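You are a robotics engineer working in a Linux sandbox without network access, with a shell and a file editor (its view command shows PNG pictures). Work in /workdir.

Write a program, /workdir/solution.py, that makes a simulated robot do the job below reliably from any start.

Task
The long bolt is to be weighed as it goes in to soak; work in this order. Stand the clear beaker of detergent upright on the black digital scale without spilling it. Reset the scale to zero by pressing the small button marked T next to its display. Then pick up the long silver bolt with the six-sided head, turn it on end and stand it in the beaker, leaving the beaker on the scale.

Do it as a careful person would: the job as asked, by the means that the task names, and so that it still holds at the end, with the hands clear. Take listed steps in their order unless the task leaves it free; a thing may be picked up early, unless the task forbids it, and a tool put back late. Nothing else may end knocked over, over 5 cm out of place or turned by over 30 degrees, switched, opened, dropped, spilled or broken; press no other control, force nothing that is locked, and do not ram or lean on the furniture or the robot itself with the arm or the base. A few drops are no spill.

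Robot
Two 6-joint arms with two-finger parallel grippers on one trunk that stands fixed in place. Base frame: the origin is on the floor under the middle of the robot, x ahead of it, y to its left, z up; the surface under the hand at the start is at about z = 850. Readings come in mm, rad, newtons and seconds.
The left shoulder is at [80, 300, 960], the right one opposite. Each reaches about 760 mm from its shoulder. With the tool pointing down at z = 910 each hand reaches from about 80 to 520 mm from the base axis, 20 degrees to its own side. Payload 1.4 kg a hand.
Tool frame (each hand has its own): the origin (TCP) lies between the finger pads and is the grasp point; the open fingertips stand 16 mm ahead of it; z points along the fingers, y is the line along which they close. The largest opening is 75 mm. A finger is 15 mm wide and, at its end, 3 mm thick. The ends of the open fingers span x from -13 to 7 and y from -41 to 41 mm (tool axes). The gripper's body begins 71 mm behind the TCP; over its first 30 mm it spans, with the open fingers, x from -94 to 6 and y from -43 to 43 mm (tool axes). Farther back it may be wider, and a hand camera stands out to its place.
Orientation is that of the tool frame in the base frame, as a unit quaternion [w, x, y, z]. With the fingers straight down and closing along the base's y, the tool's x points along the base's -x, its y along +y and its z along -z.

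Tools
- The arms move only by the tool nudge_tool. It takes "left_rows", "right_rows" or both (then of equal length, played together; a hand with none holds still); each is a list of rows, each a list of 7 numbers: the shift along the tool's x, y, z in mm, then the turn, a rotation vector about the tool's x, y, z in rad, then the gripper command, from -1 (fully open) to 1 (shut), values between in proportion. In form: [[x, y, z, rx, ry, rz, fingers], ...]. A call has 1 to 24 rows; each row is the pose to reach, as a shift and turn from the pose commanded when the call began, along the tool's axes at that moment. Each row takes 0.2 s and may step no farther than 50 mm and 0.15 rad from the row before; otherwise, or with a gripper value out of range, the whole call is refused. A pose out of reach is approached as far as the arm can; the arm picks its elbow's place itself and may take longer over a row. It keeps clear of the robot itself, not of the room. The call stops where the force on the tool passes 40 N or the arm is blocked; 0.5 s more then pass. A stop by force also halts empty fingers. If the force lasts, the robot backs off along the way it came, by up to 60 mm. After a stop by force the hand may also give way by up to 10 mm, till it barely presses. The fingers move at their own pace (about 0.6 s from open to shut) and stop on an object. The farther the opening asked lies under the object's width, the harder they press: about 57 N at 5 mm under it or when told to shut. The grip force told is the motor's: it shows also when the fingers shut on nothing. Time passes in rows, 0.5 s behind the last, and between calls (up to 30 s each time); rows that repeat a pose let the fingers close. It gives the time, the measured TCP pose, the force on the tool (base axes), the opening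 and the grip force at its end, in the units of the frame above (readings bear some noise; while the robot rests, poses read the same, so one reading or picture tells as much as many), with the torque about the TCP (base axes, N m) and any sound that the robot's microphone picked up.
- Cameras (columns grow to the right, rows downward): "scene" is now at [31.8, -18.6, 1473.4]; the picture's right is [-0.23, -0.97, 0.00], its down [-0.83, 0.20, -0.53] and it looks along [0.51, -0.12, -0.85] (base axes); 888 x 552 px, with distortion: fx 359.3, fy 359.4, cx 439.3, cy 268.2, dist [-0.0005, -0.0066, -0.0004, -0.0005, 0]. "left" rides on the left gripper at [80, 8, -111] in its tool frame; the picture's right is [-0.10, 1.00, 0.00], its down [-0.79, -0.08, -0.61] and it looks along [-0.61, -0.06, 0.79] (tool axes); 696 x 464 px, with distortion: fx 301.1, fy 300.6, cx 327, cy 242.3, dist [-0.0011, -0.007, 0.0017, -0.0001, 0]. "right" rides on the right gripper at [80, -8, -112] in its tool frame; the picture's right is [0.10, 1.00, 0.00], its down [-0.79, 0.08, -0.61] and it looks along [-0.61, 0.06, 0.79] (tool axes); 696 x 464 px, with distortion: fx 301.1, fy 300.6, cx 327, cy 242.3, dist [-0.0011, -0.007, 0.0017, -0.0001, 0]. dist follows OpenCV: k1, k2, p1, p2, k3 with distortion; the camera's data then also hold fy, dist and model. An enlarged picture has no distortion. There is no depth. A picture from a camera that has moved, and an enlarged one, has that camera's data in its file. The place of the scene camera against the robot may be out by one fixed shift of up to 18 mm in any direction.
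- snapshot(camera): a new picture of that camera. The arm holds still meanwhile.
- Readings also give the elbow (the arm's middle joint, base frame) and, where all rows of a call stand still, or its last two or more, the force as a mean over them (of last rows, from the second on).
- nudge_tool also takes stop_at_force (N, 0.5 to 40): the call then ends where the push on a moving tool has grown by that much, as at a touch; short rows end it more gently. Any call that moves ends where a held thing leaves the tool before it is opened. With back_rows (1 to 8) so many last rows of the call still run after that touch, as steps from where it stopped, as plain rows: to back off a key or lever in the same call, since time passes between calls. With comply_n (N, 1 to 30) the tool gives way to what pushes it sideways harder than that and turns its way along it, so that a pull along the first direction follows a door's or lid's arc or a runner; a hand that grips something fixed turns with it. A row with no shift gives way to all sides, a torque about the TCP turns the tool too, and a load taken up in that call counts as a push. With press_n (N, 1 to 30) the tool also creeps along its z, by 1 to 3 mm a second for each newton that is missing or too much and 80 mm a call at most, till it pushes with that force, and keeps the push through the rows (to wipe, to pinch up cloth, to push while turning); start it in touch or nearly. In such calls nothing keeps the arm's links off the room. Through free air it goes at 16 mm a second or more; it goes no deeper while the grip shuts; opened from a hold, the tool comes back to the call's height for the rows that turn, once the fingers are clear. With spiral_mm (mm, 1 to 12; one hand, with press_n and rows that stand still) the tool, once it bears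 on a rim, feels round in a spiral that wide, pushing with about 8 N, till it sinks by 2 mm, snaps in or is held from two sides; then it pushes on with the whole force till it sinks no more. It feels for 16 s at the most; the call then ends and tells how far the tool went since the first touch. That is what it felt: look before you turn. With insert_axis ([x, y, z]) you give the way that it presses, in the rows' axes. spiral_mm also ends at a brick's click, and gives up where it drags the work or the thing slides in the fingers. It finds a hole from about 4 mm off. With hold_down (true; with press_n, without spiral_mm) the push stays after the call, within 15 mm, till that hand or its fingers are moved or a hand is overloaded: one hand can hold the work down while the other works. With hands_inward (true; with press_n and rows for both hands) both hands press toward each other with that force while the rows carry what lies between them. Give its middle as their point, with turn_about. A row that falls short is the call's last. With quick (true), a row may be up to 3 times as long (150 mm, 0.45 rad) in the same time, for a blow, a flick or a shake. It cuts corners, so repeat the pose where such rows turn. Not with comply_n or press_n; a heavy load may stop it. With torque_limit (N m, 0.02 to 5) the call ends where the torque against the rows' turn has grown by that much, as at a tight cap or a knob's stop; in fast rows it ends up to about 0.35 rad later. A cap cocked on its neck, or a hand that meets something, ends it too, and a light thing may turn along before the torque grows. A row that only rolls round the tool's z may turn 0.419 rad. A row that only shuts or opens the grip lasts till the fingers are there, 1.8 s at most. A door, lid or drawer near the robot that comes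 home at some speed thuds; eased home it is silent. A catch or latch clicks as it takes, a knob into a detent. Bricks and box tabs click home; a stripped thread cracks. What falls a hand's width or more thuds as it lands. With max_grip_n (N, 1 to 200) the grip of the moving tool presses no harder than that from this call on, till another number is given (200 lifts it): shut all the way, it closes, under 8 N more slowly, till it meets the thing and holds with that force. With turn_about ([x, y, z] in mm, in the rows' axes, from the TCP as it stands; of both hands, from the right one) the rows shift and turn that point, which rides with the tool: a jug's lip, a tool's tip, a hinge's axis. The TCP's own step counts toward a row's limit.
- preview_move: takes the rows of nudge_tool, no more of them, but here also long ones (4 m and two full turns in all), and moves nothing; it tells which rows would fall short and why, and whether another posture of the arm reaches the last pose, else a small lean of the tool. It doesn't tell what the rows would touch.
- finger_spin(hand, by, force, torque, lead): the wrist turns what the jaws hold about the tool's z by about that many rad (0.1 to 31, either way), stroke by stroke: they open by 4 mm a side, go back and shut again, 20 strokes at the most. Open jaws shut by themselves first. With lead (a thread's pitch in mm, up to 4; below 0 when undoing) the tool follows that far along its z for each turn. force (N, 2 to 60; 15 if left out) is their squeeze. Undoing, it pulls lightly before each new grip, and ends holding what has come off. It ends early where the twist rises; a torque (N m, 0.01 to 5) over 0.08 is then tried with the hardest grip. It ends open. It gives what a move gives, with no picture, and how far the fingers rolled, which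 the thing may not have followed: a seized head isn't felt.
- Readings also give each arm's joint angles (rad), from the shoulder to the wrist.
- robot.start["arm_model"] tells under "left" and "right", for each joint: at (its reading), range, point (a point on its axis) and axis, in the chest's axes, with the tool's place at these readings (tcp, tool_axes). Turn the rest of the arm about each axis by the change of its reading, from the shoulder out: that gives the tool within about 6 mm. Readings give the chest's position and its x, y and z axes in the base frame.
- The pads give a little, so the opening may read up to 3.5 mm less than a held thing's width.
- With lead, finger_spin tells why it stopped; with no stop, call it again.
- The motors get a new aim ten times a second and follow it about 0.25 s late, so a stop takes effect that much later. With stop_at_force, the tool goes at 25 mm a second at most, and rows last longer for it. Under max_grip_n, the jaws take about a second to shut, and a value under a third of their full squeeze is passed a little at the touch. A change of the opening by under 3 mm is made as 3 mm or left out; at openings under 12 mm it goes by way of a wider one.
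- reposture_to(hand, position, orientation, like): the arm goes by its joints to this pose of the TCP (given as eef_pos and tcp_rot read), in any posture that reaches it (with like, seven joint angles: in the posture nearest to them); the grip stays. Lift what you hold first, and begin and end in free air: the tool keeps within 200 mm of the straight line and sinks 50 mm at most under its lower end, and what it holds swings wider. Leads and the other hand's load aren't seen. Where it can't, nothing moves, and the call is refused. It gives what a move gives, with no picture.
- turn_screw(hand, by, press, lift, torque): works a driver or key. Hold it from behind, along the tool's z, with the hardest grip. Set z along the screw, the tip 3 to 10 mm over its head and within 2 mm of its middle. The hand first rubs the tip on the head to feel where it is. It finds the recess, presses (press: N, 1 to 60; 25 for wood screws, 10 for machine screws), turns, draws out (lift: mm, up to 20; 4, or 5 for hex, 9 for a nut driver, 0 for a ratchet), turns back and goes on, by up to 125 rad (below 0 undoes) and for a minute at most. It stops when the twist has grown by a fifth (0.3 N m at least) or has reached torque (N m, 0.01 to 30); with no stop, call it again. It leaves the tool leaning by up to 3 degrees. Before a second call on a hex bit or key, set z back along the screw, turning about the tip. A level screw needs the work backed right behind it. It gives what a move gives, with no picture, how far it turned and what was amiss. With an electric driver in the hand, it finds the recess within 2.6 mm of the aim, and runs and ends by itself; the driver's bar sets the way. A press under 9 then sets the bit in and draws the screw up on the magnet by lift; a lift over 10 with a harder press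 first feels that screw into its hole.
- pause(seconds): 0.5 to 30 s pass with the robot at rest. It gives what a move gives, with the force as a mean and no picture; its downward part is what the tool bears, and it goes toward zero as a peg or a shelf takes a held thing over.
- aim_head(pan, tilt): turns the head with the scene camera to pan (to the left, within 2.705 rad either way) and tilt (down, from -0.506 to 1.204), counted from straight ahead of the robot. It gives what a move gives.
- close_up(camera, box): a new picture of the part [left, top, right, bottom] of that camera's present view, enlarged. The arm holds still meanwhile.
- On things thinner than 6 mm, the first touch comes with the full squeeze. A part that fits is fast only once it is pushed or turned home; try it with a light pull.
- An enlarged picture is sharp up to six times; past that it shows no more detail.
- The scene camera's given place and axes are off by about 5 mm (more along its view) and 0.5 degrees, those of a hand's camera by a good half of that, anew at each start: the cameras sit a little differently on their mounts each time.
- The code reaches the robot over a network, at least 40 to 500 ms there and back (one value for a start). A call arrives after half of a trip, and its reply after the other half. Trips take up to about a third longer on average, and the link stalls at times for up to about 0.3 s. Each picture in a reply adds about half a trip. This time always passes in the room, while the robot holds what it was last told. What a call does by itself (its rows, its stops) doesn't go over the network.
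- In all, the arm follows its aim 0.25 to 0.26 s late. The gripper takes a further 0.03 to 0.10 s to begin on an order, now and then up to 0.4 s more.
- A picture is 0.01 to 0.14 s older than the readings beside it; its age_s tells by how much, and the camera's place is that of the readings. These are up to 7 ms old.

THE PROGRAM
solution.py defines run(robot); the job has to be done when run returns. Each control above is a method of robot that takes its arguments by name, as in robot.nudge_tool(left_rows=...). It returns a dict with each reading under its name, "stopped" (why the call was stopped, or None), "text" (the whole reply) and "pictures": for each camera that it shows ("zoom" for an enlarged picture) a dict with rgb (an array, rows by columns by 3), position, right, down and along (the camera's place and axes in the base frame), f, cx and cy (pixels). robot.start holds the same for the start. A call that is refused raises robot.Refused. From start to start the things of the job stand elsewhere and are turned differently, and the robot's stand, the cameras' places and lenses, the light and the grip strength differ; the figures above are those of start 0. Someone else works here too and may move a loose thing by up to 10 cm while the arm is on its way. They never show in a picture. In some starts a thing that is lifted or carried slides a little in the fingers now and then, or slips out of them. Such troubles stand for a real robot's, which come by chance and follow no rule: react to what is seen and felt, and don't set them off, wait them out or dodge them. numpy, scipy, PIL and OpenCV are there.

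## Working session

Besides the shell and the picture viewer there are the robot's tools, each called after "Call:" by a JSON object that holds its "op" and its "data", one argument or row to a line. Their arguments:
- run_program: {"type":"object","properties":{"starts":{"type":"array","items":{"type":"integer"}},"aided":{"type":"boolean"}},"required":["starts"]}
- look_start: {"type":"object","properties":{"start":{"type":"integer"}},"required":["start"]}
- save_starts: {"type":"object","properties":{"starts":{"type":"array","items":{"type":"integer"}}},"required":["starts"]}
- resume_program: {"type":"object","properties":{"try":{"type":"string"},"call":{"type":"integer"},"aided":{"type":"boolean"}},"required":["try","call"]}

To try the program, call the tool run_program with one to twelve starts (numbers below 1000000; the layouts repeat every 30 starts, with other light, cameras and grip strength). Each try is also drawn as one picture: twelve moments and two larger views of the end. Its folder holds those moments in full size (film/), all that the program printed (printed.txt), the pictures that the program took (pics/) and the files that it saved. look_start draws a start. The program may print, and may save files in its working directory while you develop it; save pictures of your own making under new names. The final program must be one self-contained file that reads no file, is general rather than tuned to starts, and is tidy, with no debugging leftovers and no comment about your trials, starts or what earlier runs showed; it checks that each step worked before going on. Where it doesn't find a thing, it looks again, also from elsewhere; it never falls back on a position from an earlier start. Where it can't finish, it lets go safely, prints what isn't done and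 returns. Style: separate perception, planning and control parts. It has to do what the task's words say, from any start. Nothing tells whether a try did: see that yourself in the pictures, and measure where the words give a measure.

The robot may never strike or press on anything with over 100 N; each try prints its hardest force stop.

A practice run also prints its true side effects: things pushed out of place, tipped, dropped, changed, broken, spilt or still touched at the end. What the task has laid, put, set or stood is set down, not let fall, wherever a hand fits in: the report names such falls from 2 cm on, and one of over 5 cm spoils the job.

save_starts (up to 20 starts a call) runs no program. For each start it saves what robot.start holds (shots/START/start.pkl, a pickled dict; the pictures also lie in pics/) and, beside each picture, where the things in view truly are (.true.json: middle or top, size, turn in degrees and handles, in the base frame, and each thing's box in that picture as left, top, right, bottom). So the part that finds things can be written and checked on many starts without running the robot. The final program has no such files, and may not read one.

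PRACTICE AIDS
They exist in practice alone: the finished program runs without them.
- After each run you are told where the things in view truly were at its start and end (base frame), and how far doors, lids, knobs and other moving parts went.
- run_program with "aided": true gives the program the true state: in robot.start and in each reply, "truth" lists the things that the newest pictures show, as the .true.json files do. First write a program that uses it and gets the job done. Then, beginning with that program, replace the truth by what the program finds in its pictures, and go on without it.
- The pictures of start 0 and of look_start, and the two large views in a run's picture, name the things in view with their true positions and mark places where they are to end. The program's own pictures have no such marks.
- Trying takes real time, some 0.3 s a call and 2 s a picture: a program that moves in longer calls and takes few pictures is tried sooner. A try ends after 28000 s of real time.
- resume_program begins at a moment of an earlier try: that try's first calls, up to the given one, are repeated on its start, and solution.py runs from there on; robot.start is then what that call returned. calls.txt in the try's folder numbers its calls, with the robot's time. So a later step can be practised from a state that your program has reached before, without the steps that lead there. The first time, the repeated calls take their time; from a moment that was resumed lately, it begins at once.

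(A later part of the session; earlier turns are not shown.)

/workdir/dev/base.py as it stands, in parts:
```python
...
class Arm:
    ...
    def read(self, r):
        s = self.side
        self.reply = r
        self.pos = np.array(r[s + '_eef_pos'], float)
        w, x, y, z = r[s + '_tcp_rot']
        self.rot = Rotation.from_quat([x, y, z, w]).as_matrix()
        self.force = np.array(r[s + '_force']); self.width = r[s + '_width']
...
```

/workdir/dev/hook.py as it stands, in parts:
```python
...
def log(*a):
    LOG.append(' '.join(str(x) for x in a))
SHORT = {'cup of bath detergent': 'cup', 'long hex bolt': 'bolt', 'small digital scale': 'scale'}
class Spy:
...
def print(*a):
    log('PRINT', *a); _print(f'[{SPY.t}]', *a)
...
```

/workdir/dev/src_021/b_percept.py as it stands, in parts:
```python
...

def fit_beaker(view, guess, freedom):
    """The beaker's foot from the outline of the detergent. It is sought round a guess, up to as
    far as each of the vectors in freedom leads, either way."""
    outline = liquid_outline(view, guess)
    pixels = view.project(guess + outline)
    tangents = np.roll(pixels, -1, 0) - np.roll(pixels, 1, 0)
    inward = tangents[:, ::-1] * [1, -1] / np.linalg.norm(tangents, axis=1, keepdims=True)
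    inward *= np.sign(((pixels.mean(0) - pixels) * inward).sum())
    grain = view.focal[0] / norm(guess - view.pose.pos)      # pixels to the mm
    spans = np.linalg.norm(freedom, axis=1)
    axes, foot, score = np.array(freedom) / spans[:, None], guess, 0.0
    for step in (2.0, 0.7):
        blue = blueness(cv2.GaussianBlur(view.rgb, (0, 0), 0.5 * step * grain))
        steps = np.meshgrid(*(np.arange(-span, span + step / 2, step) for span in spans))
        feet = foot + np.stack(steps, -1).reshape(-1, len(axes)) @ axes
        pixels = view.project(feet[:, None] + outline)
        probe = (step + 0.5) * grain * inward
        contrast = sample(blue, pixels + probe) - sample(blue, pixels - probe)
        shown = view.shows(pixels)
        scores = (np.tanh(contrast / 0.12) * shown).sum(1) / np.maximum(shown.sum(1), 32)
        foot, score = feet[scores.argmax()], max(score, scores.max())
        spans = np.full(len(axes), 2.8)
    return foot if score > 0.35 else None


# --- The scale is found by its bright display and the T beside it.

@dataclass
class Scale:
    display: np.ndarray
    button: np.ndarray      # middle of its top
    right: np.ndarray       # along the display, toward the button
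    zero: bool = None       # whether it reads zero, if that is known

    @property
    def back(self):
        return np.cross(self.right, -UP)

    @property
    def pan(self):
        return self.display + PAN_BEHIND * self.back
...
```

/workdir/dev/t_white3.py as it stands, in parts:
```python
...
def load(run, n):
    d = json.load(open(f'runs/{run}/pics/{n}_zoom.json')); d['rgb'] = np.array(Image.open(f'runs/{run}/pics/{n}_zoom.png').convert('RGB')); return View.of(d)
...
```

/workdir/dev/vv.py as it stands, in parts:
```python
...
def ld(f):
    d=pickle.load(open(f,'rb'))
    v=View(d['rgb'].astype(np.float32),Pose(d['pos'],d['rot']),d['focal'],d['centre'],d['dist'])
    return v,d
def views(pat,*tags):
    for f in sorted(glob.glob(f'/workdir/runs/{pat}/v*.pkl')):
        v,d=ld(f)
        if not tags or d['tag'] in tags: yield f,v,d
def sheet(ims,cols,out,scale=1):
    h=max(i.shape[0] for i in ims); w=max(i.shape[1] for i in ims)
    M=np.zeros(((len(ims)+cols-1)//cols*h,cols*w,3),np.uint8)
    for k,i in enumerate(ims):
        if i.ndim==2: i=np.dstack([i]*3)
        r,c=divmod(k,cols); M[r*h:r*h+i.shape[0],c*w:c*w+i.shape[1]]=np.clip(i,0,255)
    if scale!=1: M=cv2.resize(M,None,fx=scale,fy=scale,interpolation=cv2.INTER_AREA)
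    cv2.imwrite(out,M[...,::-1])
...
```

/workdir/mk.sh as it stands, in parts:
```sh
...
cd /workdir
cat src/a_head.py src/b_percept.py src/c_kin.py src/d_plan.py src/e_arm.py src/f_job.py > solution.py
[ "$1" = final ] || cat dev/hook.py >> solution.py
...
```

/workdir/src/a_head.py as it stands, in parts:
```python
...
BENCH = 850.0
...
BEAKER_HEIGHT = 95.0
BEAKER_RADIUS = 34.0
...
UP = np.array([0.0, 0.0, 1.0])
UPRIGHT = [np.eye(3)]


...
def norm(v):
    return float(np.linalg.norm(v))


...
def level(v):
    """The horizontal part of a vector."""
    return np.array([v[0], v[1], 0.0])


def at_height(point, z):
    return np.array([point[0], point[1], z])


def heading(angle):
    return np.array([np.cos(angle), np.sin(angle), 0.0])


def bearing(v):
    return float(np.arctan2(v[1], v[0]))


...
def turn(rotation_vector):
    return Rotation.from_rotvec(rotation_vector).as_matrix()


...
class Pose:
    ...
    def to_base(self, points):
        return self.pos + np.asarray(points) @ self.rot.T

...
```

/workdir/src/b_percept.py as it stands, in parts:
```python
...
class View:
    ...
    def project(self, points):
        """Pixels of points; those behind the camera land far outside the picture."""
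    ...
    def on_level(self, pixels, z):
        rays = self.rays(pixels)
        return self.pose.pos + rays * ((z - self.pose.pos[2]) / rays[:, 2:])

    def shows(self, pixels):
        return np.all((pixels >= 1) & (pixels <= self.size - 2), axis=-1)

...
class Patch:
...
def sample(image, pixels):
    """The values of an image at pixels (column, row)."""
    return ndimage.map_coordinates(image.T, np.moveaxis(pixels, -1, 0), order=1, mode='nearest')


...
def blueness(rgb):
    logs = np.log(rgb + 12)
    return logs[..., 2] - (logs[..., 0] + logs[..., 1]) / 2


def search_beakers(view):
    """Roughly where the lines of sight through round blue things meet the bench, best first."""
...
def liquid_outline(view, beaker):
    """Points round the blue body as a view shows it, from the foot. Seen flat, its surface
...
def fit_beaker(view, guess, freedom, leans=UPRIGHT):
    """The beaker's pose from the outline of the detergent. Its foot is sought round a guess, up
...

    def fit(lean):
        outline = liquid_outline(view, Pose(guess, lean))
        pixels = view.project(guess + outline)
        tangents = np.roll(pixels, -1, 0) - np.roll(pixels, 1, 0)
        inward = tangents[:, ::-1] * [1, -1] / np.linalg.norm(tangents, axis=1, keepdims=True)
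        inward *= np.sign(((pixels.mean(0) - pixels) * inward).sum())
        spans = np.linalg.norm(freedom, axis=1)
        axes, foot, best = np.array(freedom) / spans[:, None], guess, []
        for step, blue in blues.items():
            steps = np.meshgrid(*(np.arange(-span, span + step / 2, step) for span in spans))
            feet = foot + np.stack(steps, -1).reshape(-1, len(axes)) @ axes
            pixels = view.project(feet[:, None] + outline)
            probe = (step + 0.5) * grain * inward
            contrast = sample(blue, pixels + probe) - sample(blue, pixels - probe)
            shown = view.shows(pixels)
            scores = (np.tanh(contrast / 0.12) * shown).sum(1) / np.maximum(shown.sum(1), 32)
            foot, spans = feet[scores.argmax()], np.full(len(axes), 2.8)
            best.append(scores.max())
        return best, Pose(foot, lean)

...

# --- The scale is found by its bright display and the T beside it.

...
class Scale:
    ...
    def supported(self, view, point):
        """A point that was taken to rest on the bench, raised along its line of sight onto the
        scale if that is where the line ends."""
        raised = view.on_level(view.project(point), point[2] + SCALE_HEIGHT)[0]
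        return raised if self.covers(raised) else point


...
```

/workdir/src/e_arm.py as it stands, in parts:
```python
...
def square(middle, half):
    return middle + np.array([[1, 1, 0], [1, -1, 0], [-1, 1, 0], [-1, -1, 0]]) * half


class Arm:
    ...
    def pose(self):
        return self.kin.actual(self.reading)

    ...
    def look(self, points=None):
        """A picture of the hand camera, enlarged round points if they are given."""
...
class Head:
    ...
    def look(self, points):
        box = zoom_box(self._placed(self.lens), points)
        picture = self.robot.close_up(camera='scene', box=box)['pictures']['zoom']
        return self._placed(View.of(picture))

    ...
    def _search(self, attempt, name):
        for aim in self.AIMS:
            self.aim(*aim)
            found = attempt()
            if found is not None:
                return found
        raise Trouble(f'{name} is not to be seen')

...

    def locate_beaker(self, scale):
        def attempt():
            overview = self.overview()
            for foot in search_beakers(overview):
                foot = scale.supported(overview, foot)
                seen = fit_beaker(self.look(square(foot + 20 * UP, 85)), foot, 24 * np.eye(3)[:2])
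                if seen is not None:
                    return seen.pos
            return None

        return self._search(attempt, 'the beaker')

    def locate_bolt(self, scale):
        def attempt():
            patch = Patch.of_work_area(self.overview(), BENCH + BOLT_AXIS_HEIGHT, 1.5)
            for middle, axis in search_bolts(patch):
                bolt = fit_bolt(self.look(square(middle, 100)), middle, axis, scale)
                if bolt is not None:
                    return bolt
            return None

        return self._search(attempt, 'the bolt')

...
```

View /workdir/view/sheet.png

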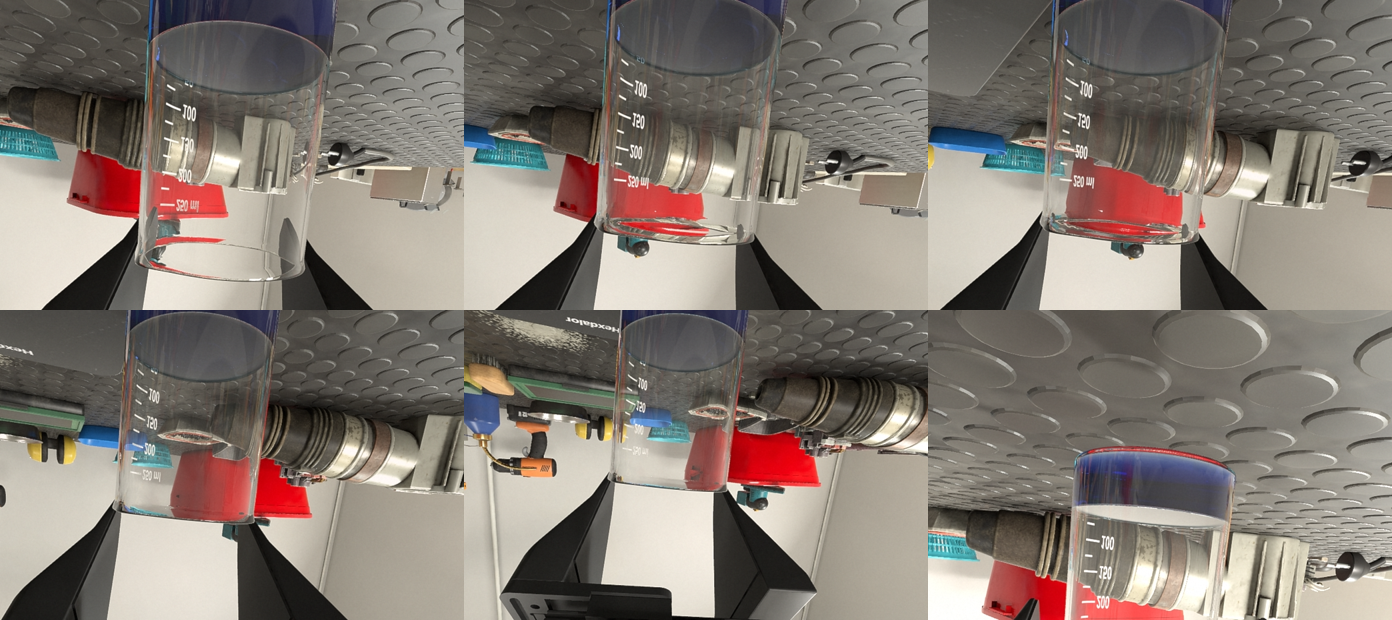

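```bash
cd /workdir; cat dev/t_lean2.py; cat dev/vv.py | head -30; awk '/DROP/{f=1} f{print; n++} n>44{exit}' runs/027_start449/log.txt | cut -c1-200 | grep -v "<park"
```

```text
from vv import *
from multiprocessing import Pool
src = open('/workdir/src/b_percept.py').read()
a, b = src.index('def fit_beaker'), src.index('def possible_leans')
exec(src[a:b].replace("best, beaker = max(map(fit, leans), key=lambda found: sum(found[0]))", "return [fit(l) for l in leans]\n    best = 0"))
ALL = UPRIGHT + [turn(t * heading(a)) for t in np.radians([17, 24]) for a in np.radians(range(0, 360, 30))]
def one(f):
    v, d = ld(f)
    if d['tag'] != 'sight_beaker': return None
    if d['arms'][d['kind']][2] < 74: return None
    c = d['truth'].get('cup of bath detergent', {})
    if (c.get('tilt') or 0) > 60: return None
    pitch = np.degrees(np.arccos(-d['tool'][2, 2]))
    ahead = unit(level(d['tool'][:, 2]))
    if pitch < 48:
        guess, freedom = at_height(d['tcp'] + 100 * ahead, d['tcp'][2] - 140), np.diag([12, 12, 12])
    else:
        guess, freedom = at_height(d['tcp'] + 58 * ahead, d['tcp'][2] - 66), [20 * d['tool'][:, 1], 14 * UP]
    R = fit_beaker(v, guess, freedom, ALL)
    u = R[0]; l = max(R[1:], key=lambda r: sum(r[0]))
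    return f[14:], round(pitch), 'true', c.get('tilt'), 'up', np.round(np.array(u[0]) * 100), round(u[1].pos[2]), 'lean', np.round(np.array(l[0]) * 100), round(l[1].pos[2]), round(np.degrees(np.arccos(l[1].rot[2, 2]))), round(np.degrees(bearing(l[1].rot[:, 2]))), sum(l[0]) - sum(u[0])
if __name__ == '__main__':
    R = [o for o in Pool(2).map(one, sorted(glob.glob(f'/workdir/runs/{sys.argv[1]}/v*.pkl'))) if o]
    print(len(R), 'views')
    for r in sorted(R, key=lambda r: (r[1] < 48, -r[-1])):
        if r[-1] > -0.08 or (r[3] or 0) > 5: print(*r[:-1], round(r[-1], 2))
import sys,glob,pickle,time,os
exec(''.join(open(f'/workdir/src/{n}.py').read() for n in ('a_head','b_percept')))
np.set_printoptions(precision=1,suppress=True,linewidth=200)
def ld(f):
    d=pickle.load(open(f,'rb'))
    v=View(d['rgb'].astype(np.float32),Pose(d['pos'],d['rot']),d['focal'],d['centre'],d['dist'])
    return v,d
def views(pat,*tags):
    for f in sorted(glob.glob(f'/workdir/runs/{pat}/v*.pkl')):
        v,d=ld(f)
        if not tags or d['tag'] in tags: yield f,v,d
def sheet(ims,cols,out,scale=1):
    h=max(i.shape[0] for i in ims); w=max(i.shape[1] for i in ims)
    M=np.zeros(((len(ims)+cols-1)//cols*h,cols*w,3),np.uint8)
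    for k,i in enumerate(ims):
        if i.ndim==2: i=np.dstack([i]*3)
        r,c=divmod(k,cols); M[r*h:r*h+i.shape[0],c*w:c*w+i.shape[1]]=np.clip(i,0,255)
    if scale!=1: M=cv2.resize(M,None,fx=scale,fy=scale,interpolation=cv2.INTER_AREA)
    cv2.imwrite(out,M[...,::-1])
def dots(im,px,col=(255,0,0),r=1):
    for p in np.reshape(px,(-1,2)):
        if np.all(np.abs(p)<1e4): cv2.circle(im,tuple(int(round(x)) for x in p),r,col,-1)
    return im
if __name__=='__main__':
    ims=[v.rgb for f,v,d in views(sys.argv[1],*sys.argv[4:])]
    sheet(ims,int(sys.argv[2]),'/workdir/view/m.png',float(sys.argv[3]))
DROP -20 [561.3  66.  859.6]
   #44 72.0 r 2r [565.2  66.3 969. ] p62 F [-4.9 -2.5  0.4] w 75.0 0.1 drop<carry_beaker<_carry  
      TRUTH cup [530.0, 68.0, 906.0] yaw 25.0 tilt 25 [842.0, 970.0]
   #45 73.7 r 1r [575.3  60.2 975. ] p63 F [-0.4 -0.7  0.9] w 51.0 0.1 drop<carry_beaker<_carry  
   #46 75.1 r 2r [575.8  60.7 974.9] p63 F [-8.6 -6.4 -1.8] w 22.9 0.0 grip<release_beaker<move_beaker  
   #47 77.1 r 5r [ 576.5   61.  1007.7] p62 F [-1.4 -0.7 -1.5] w 28.9 0.0 shift<release_beaker<move_beaker  
   #48 78.6 r 2r [ 576.8   61.4 1012.5] p62 F [-1.8 -0.4 -0.7] w 74.7 0.0 grip<release_beaker<move_beaker  
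   #49 80.9 r 7r [ 522.6   21.9 1020.2] p61 F [4.  3.2 1. ] w 74.7 0.1 shift<release_beaker<move_beaker  
PRINT Looking again: test drop.
   v051 scene overview
   v052 scene locate_beaker
 = fit_beaker [561.7  62.4 850. ] tilt 0 to 0
   v053 scene see_scale
 = reads_zero False
 = plan_carry Carry(right p60 0 0)
   #54 91.1 r 16r [485.8  -1.1 996.9] p41 F [-3.7 -1.5 -1.9] w 74.7 0.1 travel<close_in_on_beaker<move_beaker  
   #55 92.2 r 1r [482.1   2.6 990. ] p40 F [-2.  -2.5 -1.3] w 74.7 0.1 settle<travel<close_in_on_beaker  
   v056 right sight_beaker
 = fit_beaker [561.   60.4 858.7] tilt 28 to 107
   #57 102.9 r 8r [505.7  56.4 919.1] p63 F [1.4 1.4 1.9] w 74.7 0.0 move<close_in_on_beaker<move_beaker  
      TRUTH cup [537.0, 74.0, 906.0] yaw 26.0 tilt 24 [845.0, 966.0]
   v058 right sight_beaker
 = fit_beaker [556.6  66.1 867.2] tilt 28 to 92
   #59 106.9 r 11r [552.   96.3 916.2] p62 F [-5.4 -4.5 -0.1] w 74.7 0.3 move<move_beaker  
      TRUTH cup [565.0, 110.0, 904.0] yaw 15.0 tilt 56 [835.0, 973.0]
   #60 108.0 r 1r [556.7  97.6 924.4] p63 F [-0.3  1.4  1. ] w 74.7 0.1 settle<move<move_beaker  
      TRUTH cup [581.0, 133.0, 886.0] yaw -16.0 tilt 89 [835.0, 938.0]
   #61 112.8 r 2r [559.7  97.2 927.7] p63 F [ 0.3 -0.7  1. ] w 0.0 0.1 grip<move_beaker  
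      TRUTH cup [613.0, 125.0, 887.0] yaw 160.0 tilt 89 [841.0, 933.0]
   #62 114.1 r 2r [559.6  97.2 927.6] p63 F [ 0.2 -0.2  1.7] w 0.0 0.1 grip<release_beaker<move_beaker  
   #63 115.9 r 5r [558.6  95.8 949.1] p61 F [ 0.1  1.4 -2.9] w 6.0 0.1 shift<release_beaker<move_beaker  
   #64 117.6 r 2r [558.9  96.6 953.1] p61 F [ 3.7  4.3 -0.8] w 75.0 0.2 grip<release_beaker<move_beaker  
   #65 119.9 r 7r [498.8  68.2 967.1] p61 F [ 6.6  5.  -1.6] w 75.0 0.1 shift<release_beaker<move_beaker  
PRINT Looking again: the fingers missed the beaker.
   v068 scene overview
   v069 scene locate_beaker
 = fit_beaker [572.2 174.2 850. ] tilt 0 to 0
   v070 scene see_scale
 = reads_zero True
 = plan_carry Carry(left p66 -10 0)
   #71 130.7 l 12r [474.8 200.3 990.7] p40 F [-0.3  0.3 -0.7] w 75.0 0.1 travel<close_in_on_beaker<move_beaker  
   v072 left sight_beaker
```

```bash
cd /workdir; grep "TRUTH scale" runs/027_start449/log.txt | head -4; python - <<'E'
import pickle,numpy as np
from PIL import Image
ims=[Image.fromarray(pickle.load(open(f'/workdir/runs/027_start449/v{n}.pkl','rb'))['rgb']).resize((600,400)) for n in ('051','052','056','058')]
s=Image.new('RGB',(1200,800))
for k,i in enumerate(ims): s.paste(i,(600*(k%2),400*(k//2)))
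s.save('/workdir/view/sheet.png')
E
```

```text
      TRUTH scale [660.0, -30.0, 859.0] yaw -90.0 tilt 0 [850.0, 868.0]
```

View /workdir/view/sheet.png

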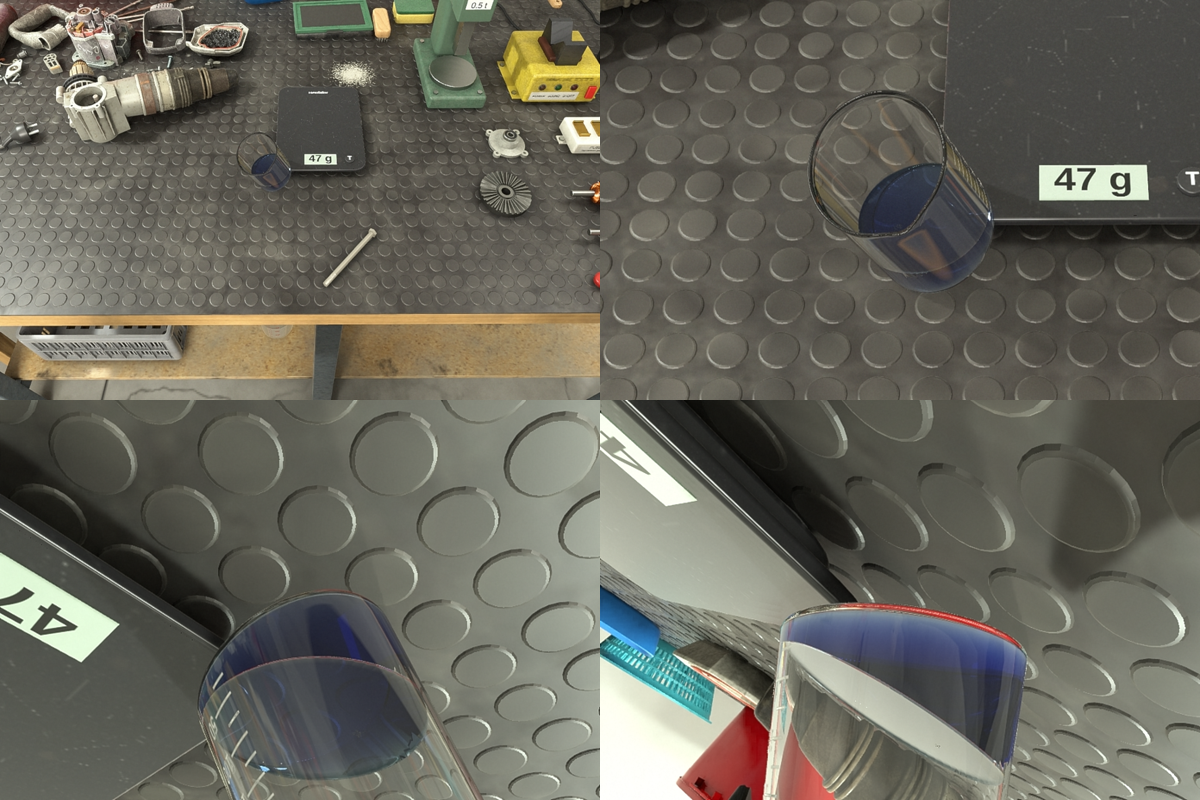

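```bash
cd /workdir/dev; cat > t_lean3.py <<'E'
from vv import *
src = open('/workdir/src/b_percept.py').read()
a, b = src.index('def fit_beaker'), src.index('def possible_leans')
s = src[a:b]
s = s[:s.index('    best, beaker = max(map')] + '    return [fit(l) for l in leans]\n'
exec(s)
seen=set()
for f, v, d in views('02[2-7]*', 'locate_beaker', 'sight_beaker'):
    c = d['truth'].get('cup of bath detergent', {})
    if not 8 < (c.get('tilt') or 0) < 45: continue
    sc = d['truth']['small digital scale']
    print(f[14:], d['kind'], d['tag'], c['centre'], c['tilt'], 'scale', sc['centre'], sc['yaw'], {k:c[k] for k in c if k not in ('centre','tilt','name','box')} if not seen else '')
    seen.add(1)
E
python t_lean3.py
```

```text
026_start402/v051.pkl scene locate_beaker [648.0, 35.0, 907.0] 23 scale [710.0, -80.0, 859.0] -90.0 {'size': [75.0, 71.0, 95.0], 'yaw': 79.0, 'foot_top_z': [846.0, 967.0]}
026_start402/v054.pkl right sight_beaker [648.0, 35.0, 907.0] 23 scale [710.0, -80.0, 859.0] -90.0 
026_start402/v060.pkl right sight_beaker [648.0, 35.0, 907.0] 23 scale [710.0, -80.0, 859.0] -90.0 
026_start426/v052.pkl scene locate_beaker [518.0, 91.0, 906.0] 23 scale [660.0, 20.0, 859.0] -90.0 
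026_start426/v055.pkl left sight_beaker [518.0, 91.0, 906.0] 23 scale [660.0, 20.0, 859.0] -90.0 
026_start426/v058.pkl left sight_beaker [518.0, 91.0, 906.0] 23 scale [660.0, 20.0, 859.0] -90.0 
026_start426/v060.pkl left sight_beaker [518.0, 91.0, 906.0] 23 scale [660.0, 20.0, 859.0] -90.0 
026_start426/v062.pkl left sight_beaker [518.0, 91.0, 906.0] 23 scale [660.0, 20.0, 859.0] -90.0 
026_start426/v070.pkl left sight_beaker [518.0, 91.0, 906.0] 23 scale [660.0, 20.0, 859.0] -90.0 
026_start426/v078.pkl left sight_beaker [521.0, 101.0, 943.0] 23 scale [660.0, 20.0, 859.0] -90.0 
026_start426/v082.pkl left sight_beaker [597.0, 63.0, 932.0] 24 scale [660.0, 20.0, 859.0] -90.0 
026_start426/v084.pkl left sight_beaker [674.0, 18.0, 937.0] 23 scale [660.0, 20.0, 859.0] -90.0 
027_start385/v055.pkl scene locate_beaker [625.0, 132.0, 907.0] 27 scale [710.0, 20.0, 859.0] -90.0 
027_start385/v058.pkl left sight_beaker [625.0, 132.0, 907.0] 27 scale [710.0, 20.0, 859.0] -90.0 
027_start385/v061.pkl left sight_beaker [625.0, 132.0, 907.0] 27 scale [710.0, 20.0, 859.0] -90.0 
027_start385/v063.pkl left sight_beaker [625.0, 132.0, 907.0] 27 scale [710.0, 20.0, 859.0] -90.0 
027_start402/v053.pkl scene locate_beaker [653.0, 36.0, 907.0] 23 scale [710.0, -80.0, 859.0] -90.0 
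027_start402/v056.pkl right sight_beaker [653.0, 36.0, 907.0] 23 scale [710.0, -80.0, 859.0] -90.0 
027_start402/v059.pkl right sight_beaker [653.0, 36.0, 907.0] 23 scale [710.0, -80.0, 859.0] -90.0 
027_start402/v065.pkl right sight_beaker [673.0, 34.0, 938.0] 26 scale [710.0, -80.0, 859.0] -90.0 
027_start402/v068.pkl right sight_beaker [700.0, -20.0, 927.0] 26 scale [710.0, -80.0, 859.0] -90.0 
027_start402/v073.pkl right sight_beaker [731.0, -75.0, 930.0] 26 scale [710.0, -80.0, 859.0] -90.0 
027_start426/v054.pkl scene locate_beaker [518.0, 98.0, 905.0] 24 scale [660.0, 20.0, 859.0] -90.0 
027_start426/v058.pkl left sight_beaker [518.0, 98.0, 905.0] 24 scale [660.0, 20.0, 859.0] -90.0 
027_start426/v060.pkl left sight_beaker [518.0, 98.0, 905.0] 24 scale [660.0, 20.0, 859.0] -90.0 
027_start426/v063.pkl left sight_beaker [518.0, 98.0, 905.0] 24 scale [660.0, 20.0, 859.0] -90.0 
027_start426/v066.pkl left sight_beaker [518.0, 98.0, 905.0] 24 scale [660.0, 20.0, 859.0] -90.0 
027_start426/v068.pkl left sight_beaker [518.0, 98.0, 905.0] 24 scale [660.0, 20.0, 859.0] -90.0 
027_start426/v074.pkl left sight_beaker [517.0, 105.0, 940.0] 22 scale [660.0, 20.0, 859.0] -90.0 
027_start426/v077.pkl left sight_beaker [593.0, 63.0, 948.0] 23 scale [660.0, 20.0, 859.0] -90.0 
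027_start426/v079.pkl left sight_beaker [660.0, 21.0, 940.0] 22 scale [660.0, 20.0, 859.0] -90.0 
027_start449/v052.pkl scene locate_beaker [530.0, 68.0, 906.0] 25 scale [660.0, -30.0, 859.0] -90.0 
027_start449/v056.pkl right sight_beaker [530.0, 68.0, 906.0] 25 scale [660.0, -30.0, 859.0] -90.0 
027_start449/v058.pkl right sight_beaker [537.0, 74.0, 906.0] 24 scale [660.0, -30.0, 859.0] -90.0 
```

```bash
cd /workdir/dev; cat > t_lean3.py <<'E'
from vv import *
from multiprocessing import Pool
src = open('/workdir/src/b_percept.py').read()
a, b = src.index('def fit_beaker'), src.index('def possible_leans')
s = src[a:b]
s = s[:s.index('    best, beaker = max(map')] + '    return [fit(l) for l in leans]\n'
s = s.replace("    def fit(lean):\n", "    g0 = guess\n    def fit(lean):\n        guess = g0 + BEAKER_RADIUS * norm(level(lean[:, 2])) * UP\n")
exec(s)
ALL = UPRIGHT + [turn(t * heading(a - np.pi/2+np.pi)) for t in np.radians([20, 25]) for a in np.radians(range(0, 360, 15))]
def one(f):
    v, d = ld(f)
    if d['tag'] != 'locate_beaker': return
    c = d['truth'].get('cup of bath detergent', {})
    t = c.get('tilt') or 0
    if t > 45 or c['centre'][2] > 912: return
    if t < 8 and hash(f[-12:]) % 3: return
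    g = v.on_level(v.size / 2, BENCH + 20)[0]; g[2] = BENCH
    R = fit_beaker(v, g, 24 * np.eye(3)[:2], ALL)
    out = f'{f[14:]} true {c["centre"]} {t} | up {sum(R[0][0]):.2f} {R[0][1].pos}'
    for r in sorted(R[1:], key=lambda r: -sum(r[0]))[:3]:
        p = r[1]; out += f' | {sum(r[0]):.2f} t{np.degrees(np.arccos(p.rot[2,2])):.0f} d{np.degrees(bearing(p.rot[:,2])):.0f} c{p.to_base(47.5*UP)[:2]}'
    return out
if __name__ == '__main__':
    for o in Pool(2).map(one, sorted(glob.glob('/workdir/runs/02[67]*/v0[0-9]*.pkl'))):
        if o: print(o)
E
python t_lean3.py
```

```text
026_start402/v026.pkl true [563.0, 130.0, 897.0] 0 | up 1.48 [564.6 132.3 850. ] | 1.33 t20 d15 c[562.8 131.8] | 1.28 t25 d-165 c[538.4 125.1] | 1.28 t20 d-150 c[549.2 123.5]
026_start402/v051.pkl true [648.0, 35.0, 907.0] 23 | up 1.09 [662.1  26.9 850. ] | 1.35 t25 d-105 c[646.9  11.5] | 1.34 t25 d-135 c[642.   14.7] | 1.33 t25 d-120 c[643.5  12.8]
026_start426/v025.pkl true [414.0, 158.0, 897.0] 0 | up 1.37 [414.3 153.3 850. ] | 1.38 t25 d180 c[390.8 152. ] | 1.36 t20 d180 c[395.2 152.6] | 1.36 t20 d-150 c[398.2 144.5]
026_start426/v052.pkl true [518.0, 91.0, 906.0] 23 | up 1.26 [538.2  84.2 850. ] | 1.54 t20 d-150 c[520.8  77.5] | 1.53 t20 d-135 c[523.4  74.7] | 1.53 t25 d-150 c[516.8  75.6]
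026_start522/v027.pkl true [563.0, 130.0, 897.0] 0 | up 1.48 [572.2 137.5 850. ] | 1.34 t20 d180 c[554.  136.9] | 1.33 t20 d15 c[569.9 136.4] | 1.31 t25 d180 c[548.9 136.2]
027_start385/v026.pkl true [517.0, 214.0, 897.0] 0 | up 1.49 [524.5 212.9 850. ] | 1.35 t20 d180 c[505.5 211.6] | 1.32 t20 d-165 c[507.5 208.7] | 1.32 t25 d-165 c[502.5 207.1]
027_start385/v055.pkl true [625.0, 132.0, 907.0] 27 | up 1.06 [650.3 121.  850. ] | 1.55 t20 d75 c[638.5 128. ] | 1.53 t20 d90 c[635.6 128.5] | 1.51 t25 d75 c[635.5 129.7]
027_start402/v026.pkl true [563.0, 130.0, 897.0] 0 | up 1.48 [564.5 132.1 850. ] | 1.33 t20 d15 c[562.1 131.6] | 1.28 t25 d-165 c[538.3 124.9] | 1.28 t20 d-150 c[549.2 123.3]
027_start402/v053.pkl true [653.0, 36.0, 907.0] 23 | up 1.07 [665.3  28.8 850. ] | 1.35 t25 d-120 c[648.1  13.4] | 1.34 t25 d-135 c[646.6  15.2] | 1.34 t25 d-105 c[651.6  12. ]
027_start426/v054.pkl true [518.0, 98.0, 905.0] 24 | up 1.23 [542.1  92.7 850. ] | 1.54 t25 d-150 c[520.1  82. ] | 1.53 t20 d-135 c[526.7  81.1] | 1.52 t20 d-120 c[528.6  79.2]
027_start449/v052.pkl true [530.0, 68.0, 906.0] 25 | up 1.10 [561.7  62.2 850. ] | 1.39 t20 d-105 c[551.5  49.2] | 1.38 t20 d-120 c[548.9  49.4] | 1.37 t25 d-105 c[549.3  45.4]
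```

```bash
cd /workdir/dev; cat > t_lean4.py <<'E'
from vv import *
from multiprocessing import Pool
src = open('/workdir/src/b_percept.py').read()
a, b = src.index('def fit_beaker'), src.index('def possible_leans')
s = src[a:b]
s = s[:s.index('    best, beaker = max(map')] + '    return [fit(l) for l in leans]\n'
exec(s)
def rimscore(v, p):
    grey = np.log(cv2.GaussianBlur(v.rgb.mean(2), (0, 0), 1.0) + 10)
    ang = np.linspace(0, 2 * np.pi, 60, endpoint=False)
    ring = np.c_[np.cos(ang), np.sin(ang), 0 * ang]
    offs = np.array([[x, y, 0] for x in np.arange(-4, 4.1, 1) for y in np.arange(-4, 4.1, 1)])
    vals = [sample(grey, v.project(p.to_base(r * ring + 95 * UP)[None] + offs[:, None])) for r in (32, 34.5, 37)]
    sc = np.tanh(np.abs(vals[1] - (vals[0] + vals[2]) / 2) / 0.25).mean(1)
    return sc.max()
ALL = UPRIGHT + [turn(t * heading(a + np.pi/2)) for t in np.radians([20, 24, 28]) for a in np.radians(range(0, 360, 10))]
def one(f):
    v, d = ld(f)
    c = d['truth'].get('cup of bath detergent', {})
    g = v.on_level(v.size / 2, BENCH + 20)[0]; g[2] = BENCH
    R = [fit_beaker(v, g + 34 * norm(level(l[:, 2])) * UP, 20 * np.eye(3)[:2], [l])[0] for l in ALL]
    R = [(sum(r[0]), rimscore(v, r[1]), r[1]) for r in R]
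    out = f'{f[14:]} true {c["centre"]} {c["tilt"]} | up {R[0][0]:.2f} {R[0][1]:.2f} {R[0][2].pos}'
    for r in sorted(R[1:], key=lambda r: -r[1])[:3]:
        p = r[2]; out += f' | {r[0]:.2f} {r[1]:.2f} t{np.degrees(np.arccos(p.rot[2,2])):.0f} d{np.degrees(bearing(p.rot[:,2])):.0f} c{p.to_base(47.5*UP)[:2]}'
    return out
if __name__ == '__main__':
    F = '026_start402/v026 026_start426/v025 027_start385/v026 026_start402/v051 026_start426/v052 027_start385/v055 027_start402/v053 027_start426/v054 027_start449/v052'.split()
    for o in Pool(2).map(one, [f'/workdir/runs/{x}.pkl' for x in F]):
        if o: print(o)
E
time python t_lean4.py
```

```text
026_start402/v026.pkl true [563.0, 130.0, 897.0] 0 | up 1.48 0.68 [564.6 132.3 850. ] | 1.25 0.39 t20 d-160 c[543.8 125.4] | 1.19 0.38 t28 d-170 c[539.3 127.7] | 1.19 0.36 t28 d10 c[561.1 130.2]
026_start426/v025.pkl true [414.0, 158.0, 897.0] 0 | up 1.37 0.74 [414.3 153.3 850. ] | 1.30 0.39 t28 d-150 c[390.8 140.8] | 1.53 0.37 t28 d-160 c[389.2 144.3] | 1.36 0.36 t24 d-150 c[394.8 143. ]
027_start385/v026.pkl true [517.0, 214.0, 897.0] 0 | up 1.49 0.68 [524.5 212.9 850. ] | 1.29 0.46 t20 d-160 c[507.9 207.4] | 1.27 0.40 t20 d-150 c[504.9 202.8] | 1.31 0.40 t28 d-170 c[498.5 207.8]
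026_start402/v051.pkl true [648.0, 35.0, 907.0] 23 | up 1.09 0.22 [662.1  26.9 850. ] | 1.26 0.66 t20 d90 c[650.8  35.8] | 1.18 0.65 t24 d90 c[649.5  36.1] | 1.14 0.62 t24 d100 c[648.1  36.5]
026_start426/v052.pkl true [518.0, 91.0, 906.0] 23 | up 1.26 0.26 [538.2  84.2 850. ] | 1.19 0.64 t20 d180 c[518.6  84.9] | 1.20 0.61 t24 d180 c[514.9  84.9] | 1.17 0.61 t24 d170 c[514.5  87.6]
027_start385/v055.pkl true [625.0, 132.0, 907.0] 27 | up 1.04 0.20 [645.5 118.2 850. ] | 1.43 0.66 t24 d90 c[632.9 130.2] | 1.24 0.64 t28 d90 c[630.3 132.6] | 1.43 0.57 t24 d100 c[631.6 131.3]
027_start402/v053.pkl true [653.0, 36.0, 907.0] 23 | up 1.07 0.24 [665.3  28.8 850. ] | 1.22 0.66 t20 d90 c[655.4  35.6] | 1.17 0.65 t24 d90 c[653.5  36.7] | 1.21 0.62 t20 d100 c[653.2  36.8]
027_start426/v054.pkl true [518.0, 98.0, 905.0] 24 | up 1.23 0.19 [542.1  92.7 850. ] | 1.13 0.62 t24 d170 c[518.5  94.1] | 1.13 0.60 t24 d180 c[518.1  90.6] | 1.17 0.55 t28 d180 c[514.4  90.6]
027_start449/v052.pkl true [530.0, 68.0, 906.0] 25 | up 1.10 0.27 [561.7  62.2 850. ] | 1.05 0.72 t24 d160 c[538.3  66.7] | 0.93 0.68 t24 d150 c[539.8  70.4] | 1.06 0.65 t20 d150 c[543.1  67.6]
real	0m19.185s
user	0m30.864s
sys	0m3.131s
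```

```bash
cd /workdir; cp -r src dev/src_027; python - <<'E'
import re
p='src/b_percept.py'; s=open(p).read()
a,b=s.index('def fit_beaker'), s.index('# --- The scale is found')
s=s[:a]+'''def fit_beaker(view, guess, freedom):
    """The beaker's pose from the outline of the detergent. It leans as the guess does; its foot
    is sought up to as far from the guess as each of the vectors in freedom leads, either way."""
    grain = view.focal[0] / norm(guess.pos - view.pose.pos)      # pixels to the mm
    outline = liquid_outline(view, guess)
    pixels = view.project(guess.pos + outline)
    tangents = np.roll(pixels, -1, 0) - np.roll(pixels, 1, 0)
    inward = tangents[:, ::-1] * [1, -1] / np.linalg.norm(tangents, axis=1, keepdims=True)
    inward *= np.sign(((pixels.mean(0) - pixels) * inward).sum())
    spans = np.linalg.norm(freedom, axis=1)
    axes, foot, best = np.array(freedom) / spans[:, None], guess.pos, 0.0
    for step in (2.0, 0.7):
        blue = blueness(cv2.GaussianBlur(view.rgb, (0, 0), 0.5 * step * grain))
        steps = np.meshgrid(*(np.arange(-span, span + step / 2, step) for span in spans))
        feet = foot + np.stack(steps, -1).reshape(-1, len(axes)) @ axes
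        pixels = view.project(feet[:, None] + outline)
        probe = (step + 0.5) * grain * inward
        contrast = sample(blue, pixels + probe) - sample(blue, pixels - probe)
        shown = view.shows(pixels)
        scores = (np.tanh(contrast / 0.12) * shown).sum(1) / np.maximum(shown.sum(1), 32)
        foot, spans = feet[scores.argmax()], np.full(len(axes), 2.8)
        best = max(best, scores.max())
    return Pose(foot, guess.rot) if best > 0.35 else None


def rim_contrast(view, beaker):
    """How clearly (0 to 1) a thin ring shows about where the beaker's rim would be."""
    shade = np.log(cv2.GaussianBlur(view.rgb.mean(2), (0, 0), 1.0) + 10)
    ring = np.array([heading(angle) for angle in np.radians(range(0, 360, 6))])
    shifts = np.array(list(itertools.product(range(-4, 5), range(-4, 5), [0])))[:, None]
    inner, rim, outer = (
        sample(shade, view.project(beaker.to_base(radius * ring + BEAKER_HEIGHT * UP) + shifts))
        for radius in BEAKER_RADIUS + np.array([-2.0, 0.5, 3.0]))
    return np.tanh(np.abs(rim - (inner + outer) / 2) / 0.25).mean(1).max()


def fit_lean(view, upright):
    """A beaker that has slipped from the fingers may have come to lean on something. Its pose,
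    given the one that it would have if it stood upright."""
    to_beat = rim_contrast(view, upright) + 0.2
    if to_beat > 0.65:
        return upright
    guesses = (Pose(at_height(upright.pos, BENCH + BEAKER_RADIUS * np.sin(tilt)),
                    turn(tilt * heading(angle)))
               for tilt in np.radians([10, 16, 22, 26]) for angle in np.radians(range(0, 360, 15)))
    fits = filter(None, (fit_beaker(view, guess, 20 * np.eye(3)[:2]) for guess in guesses))
    leaning = max(fits, key=lambda beaker: rim_contrast(view, beaker), default=upright)
    return leaning if rim_contrast(view, leaning) > to_beat else upright


'''+s[b:]
open(p,'w').write(s)

p='src/a_head.py'; s=open(p).read()
s=s.replace("UPRIGHT = [np.eye(3)]\n","")
open(p,'w').write(s)

p='src/e_arm.py'; s=open(p).read()
old=s[s.index("    def locate_beaker(self, scale):"):s.index("    def locate_bolt")]
new='''    def locate_beaker(self, scale):
        def attempt():
            overview = self.overview()
            for foot in search_beakers(overview):
                guess = Pose(scale.supported(overview, foot), np.eye(3))
                view = self.look(square(guess.pos + 20 * UP, 85))
                upright = fit_beaker(view, guess, 24 * np.eye(3)[:2])
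                if upright is not None:
                    return fit_lean(view, upright)
            return None

        return self._search(attempt, 'the beaker')

'''
s=s.replace(old,new)
open(p,'w').write(s)
E
cd dev; cat > t_lean5.py <<'E'
from vv import *
from multiprocessing import Pool
def one(f):
    v, d = ld(f)
    if d['tag'] != 'locate_beaker': return
    c = d['truth'].get('cup of bath detergent', {})
    g = v.on_level(v.size / 2, BENCH + 20)[0]; g[2] = BENCH
    if c and c['centre'][2] > 912: g = v.on_level(v.size / 2, BENCH + 38)[0]; g[2] = BENCH + 18
    u = fit_beaker(v, Pose(g, np.eye(3)), 24 * np.eye(3)[:2])
    if u is None: return f[14:], None, c.get('centre'), c.get('tilt')
    r = rim_contrast(v, u); t0 = time.time()
    p = fit_lean(v, u)
    return f[14:], r, c.get('centre'), c.get('tilt'), f'{rim_contrast(v, p):.2f} t{np.degrees(np.arccos(min(p.rot[2,2],1))):.0f} d{np.degrees(bearing(p.rot[:,2])):.0f} c{p.to_base(47.5*UP)[:2]} {time.time()-t0:.1f}s'
if __name__ == '__main__':
    R = [o for o in Pool(2).map(one, sorted(glob.glob('/workdir/runs/*/v*.pkl'))) if o]
    print(len(R), np.percentile([r[1] for r in R if r[1] and not r[3]], [0, 5, 25, 50, 75, 100]) * 100)
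    for r in R:
        if r[1] is None or r[1] < 0.47 or (r[3] or 0) > 3: print(*r)
E
time python t_lean5.py
```

```text
316 [55.1 63.9 68.4 70.7 72.9 79.3]
026_start402/v051.pkl 0.22484271 [648.0, 35.0, 907.0] 23 0.68 t22 d90 c[650.1  36. ] 3.0s
026_start402/v075.pkl 0.18206088 [713.0, 71.0, 886.0] 90 0.52 t16 d60 c[697.1 153.2] 2.8s
026_start402/v086.pkl 0.17558098 [713.0, 71.0, 886.0] 90 0.51 t16 d60 c[697.1 153.2] 2.8s
026_start402/v111.pkl 0.16945696 [713.0, 71.0, 886.0] 90 0.49 t26 d90 c[684.9 165.4] 2.5s
026_start402/v117.pkl 0.17363232 [713.0, 71.0, 886.0] 90 0.50 t26 d90 c[684.9 165.4] 2.4s
026_start402/v124.pkl 0.16598083 [713.0, 71.0, 886.0] 90 0.52 t26 d90 c[685.7 166. ] 2.6s
026_start402/v143.pkl 0.1765472 [713.0, 71.0, 886.0] 90 0.50 t26 d90 c[684.9 165.4] 2.5s
026_start402/v150.pkl 0.17038633 [713.0, 71.0, 886.0] 90 0.50 t26 d90 c[684.9 165.4] 2.6s
026_start402/v156.pkl 0.16887896 [713.0, 71.0, 886.0] 90 0.50 t26 d90 c[684.9 165.4] 2.5s
026_start402/v164.pkl 0.17269613 [713.0, 71.0, 886.0] 90 0.50 t26 d90 c[684.9 165.4] 2.6s
026_start402/v188.pkl 0.17263244 [713.0, 71.0, 886.0] 90 0.49 t26 d90 c[683.7 164.1] 2.6s
026_start426/v052.pkl 0.26475874 [518.0, 91.0, 906.0] 23 0.59 t22 d165 c[517.1  88.8] 3.5s
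027_start385/v055.pkl 0.20075403 [625.0, 132.0, 907.0] 27 0.67 t26 d90 c[631.7 131.8] 3.1s
027_start402/v053.pkl 0.24150726 [653.0, 36.0, 907.0] 23 0.68 t22 d90 c[654.7  35.9] 3.2s
027_start426/v054.pkl 0.19297117 [518.0, 98.0, 905.0] 24 0.59 t26 d180 c[515.9  90. ] 3.4s
027_start449/v052.pkl 0.27482727 [530.0, 68.0, 906.0] 25 0.70 t22 d150 c[541.   68.4] 3.2s
027_start449/v069.pkl 0.28148812 [613.0, 125.0, 887.0] 89 0.28 t0 d0 c[562.6 202.1] 3.5s
027_start449/v080.pkl 0.27518836 [613.0, 125.0, 887.0] 89 0.28 t0 d0 c[562.6 202.1] 3.1s
027_start449/v093.pkl 0.2840782 [613.0, 125.0, 887.0] 89 0.28 t0 d0 c[562.6 202.1] 3.2s
027_start449/v104.pkl 0.28105795 [613.0, 125.0, 887.0] 89 0.28 t0 d0 c[562.6 202.1] 3.1s
027_start449/v114.pkl 0.2848679 [613.0, 125.0, 887.0] 89 0.28 t0 d0 c[562.6 202.1] 3.2s
027_start449/v125.pkl 0.28280422 [613.0, 125.0, 887.0] 89 0.28 t0 d0 c[562.6 202.1] 3.2s
027_start449/v136.pkl 0.28155872 [613.0, 125.0, 887.0] 89 0.28 t0 d0 c[562.6 202.1] 3.2s
027_start449/v158.pkl 0.28919038 [613.0, 125.0, 887.0] 89 0.29 t0 d0 c[560.4 201.3] 2.8s
027_start449/v164.pkl 0.28523296 [613.0, 125.0, 887.0] 89 0.29 t0 d0 c[560.4 201.3] 3.1s
027_start449/v170.pkl 0.29215366 [613.0, 125.0, 887.0] 89 0.29 t0 d0 c[560.4 201.3] 3.0s
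real	0m57.938s
user	1m26.829s
sys	0m11.205s
```

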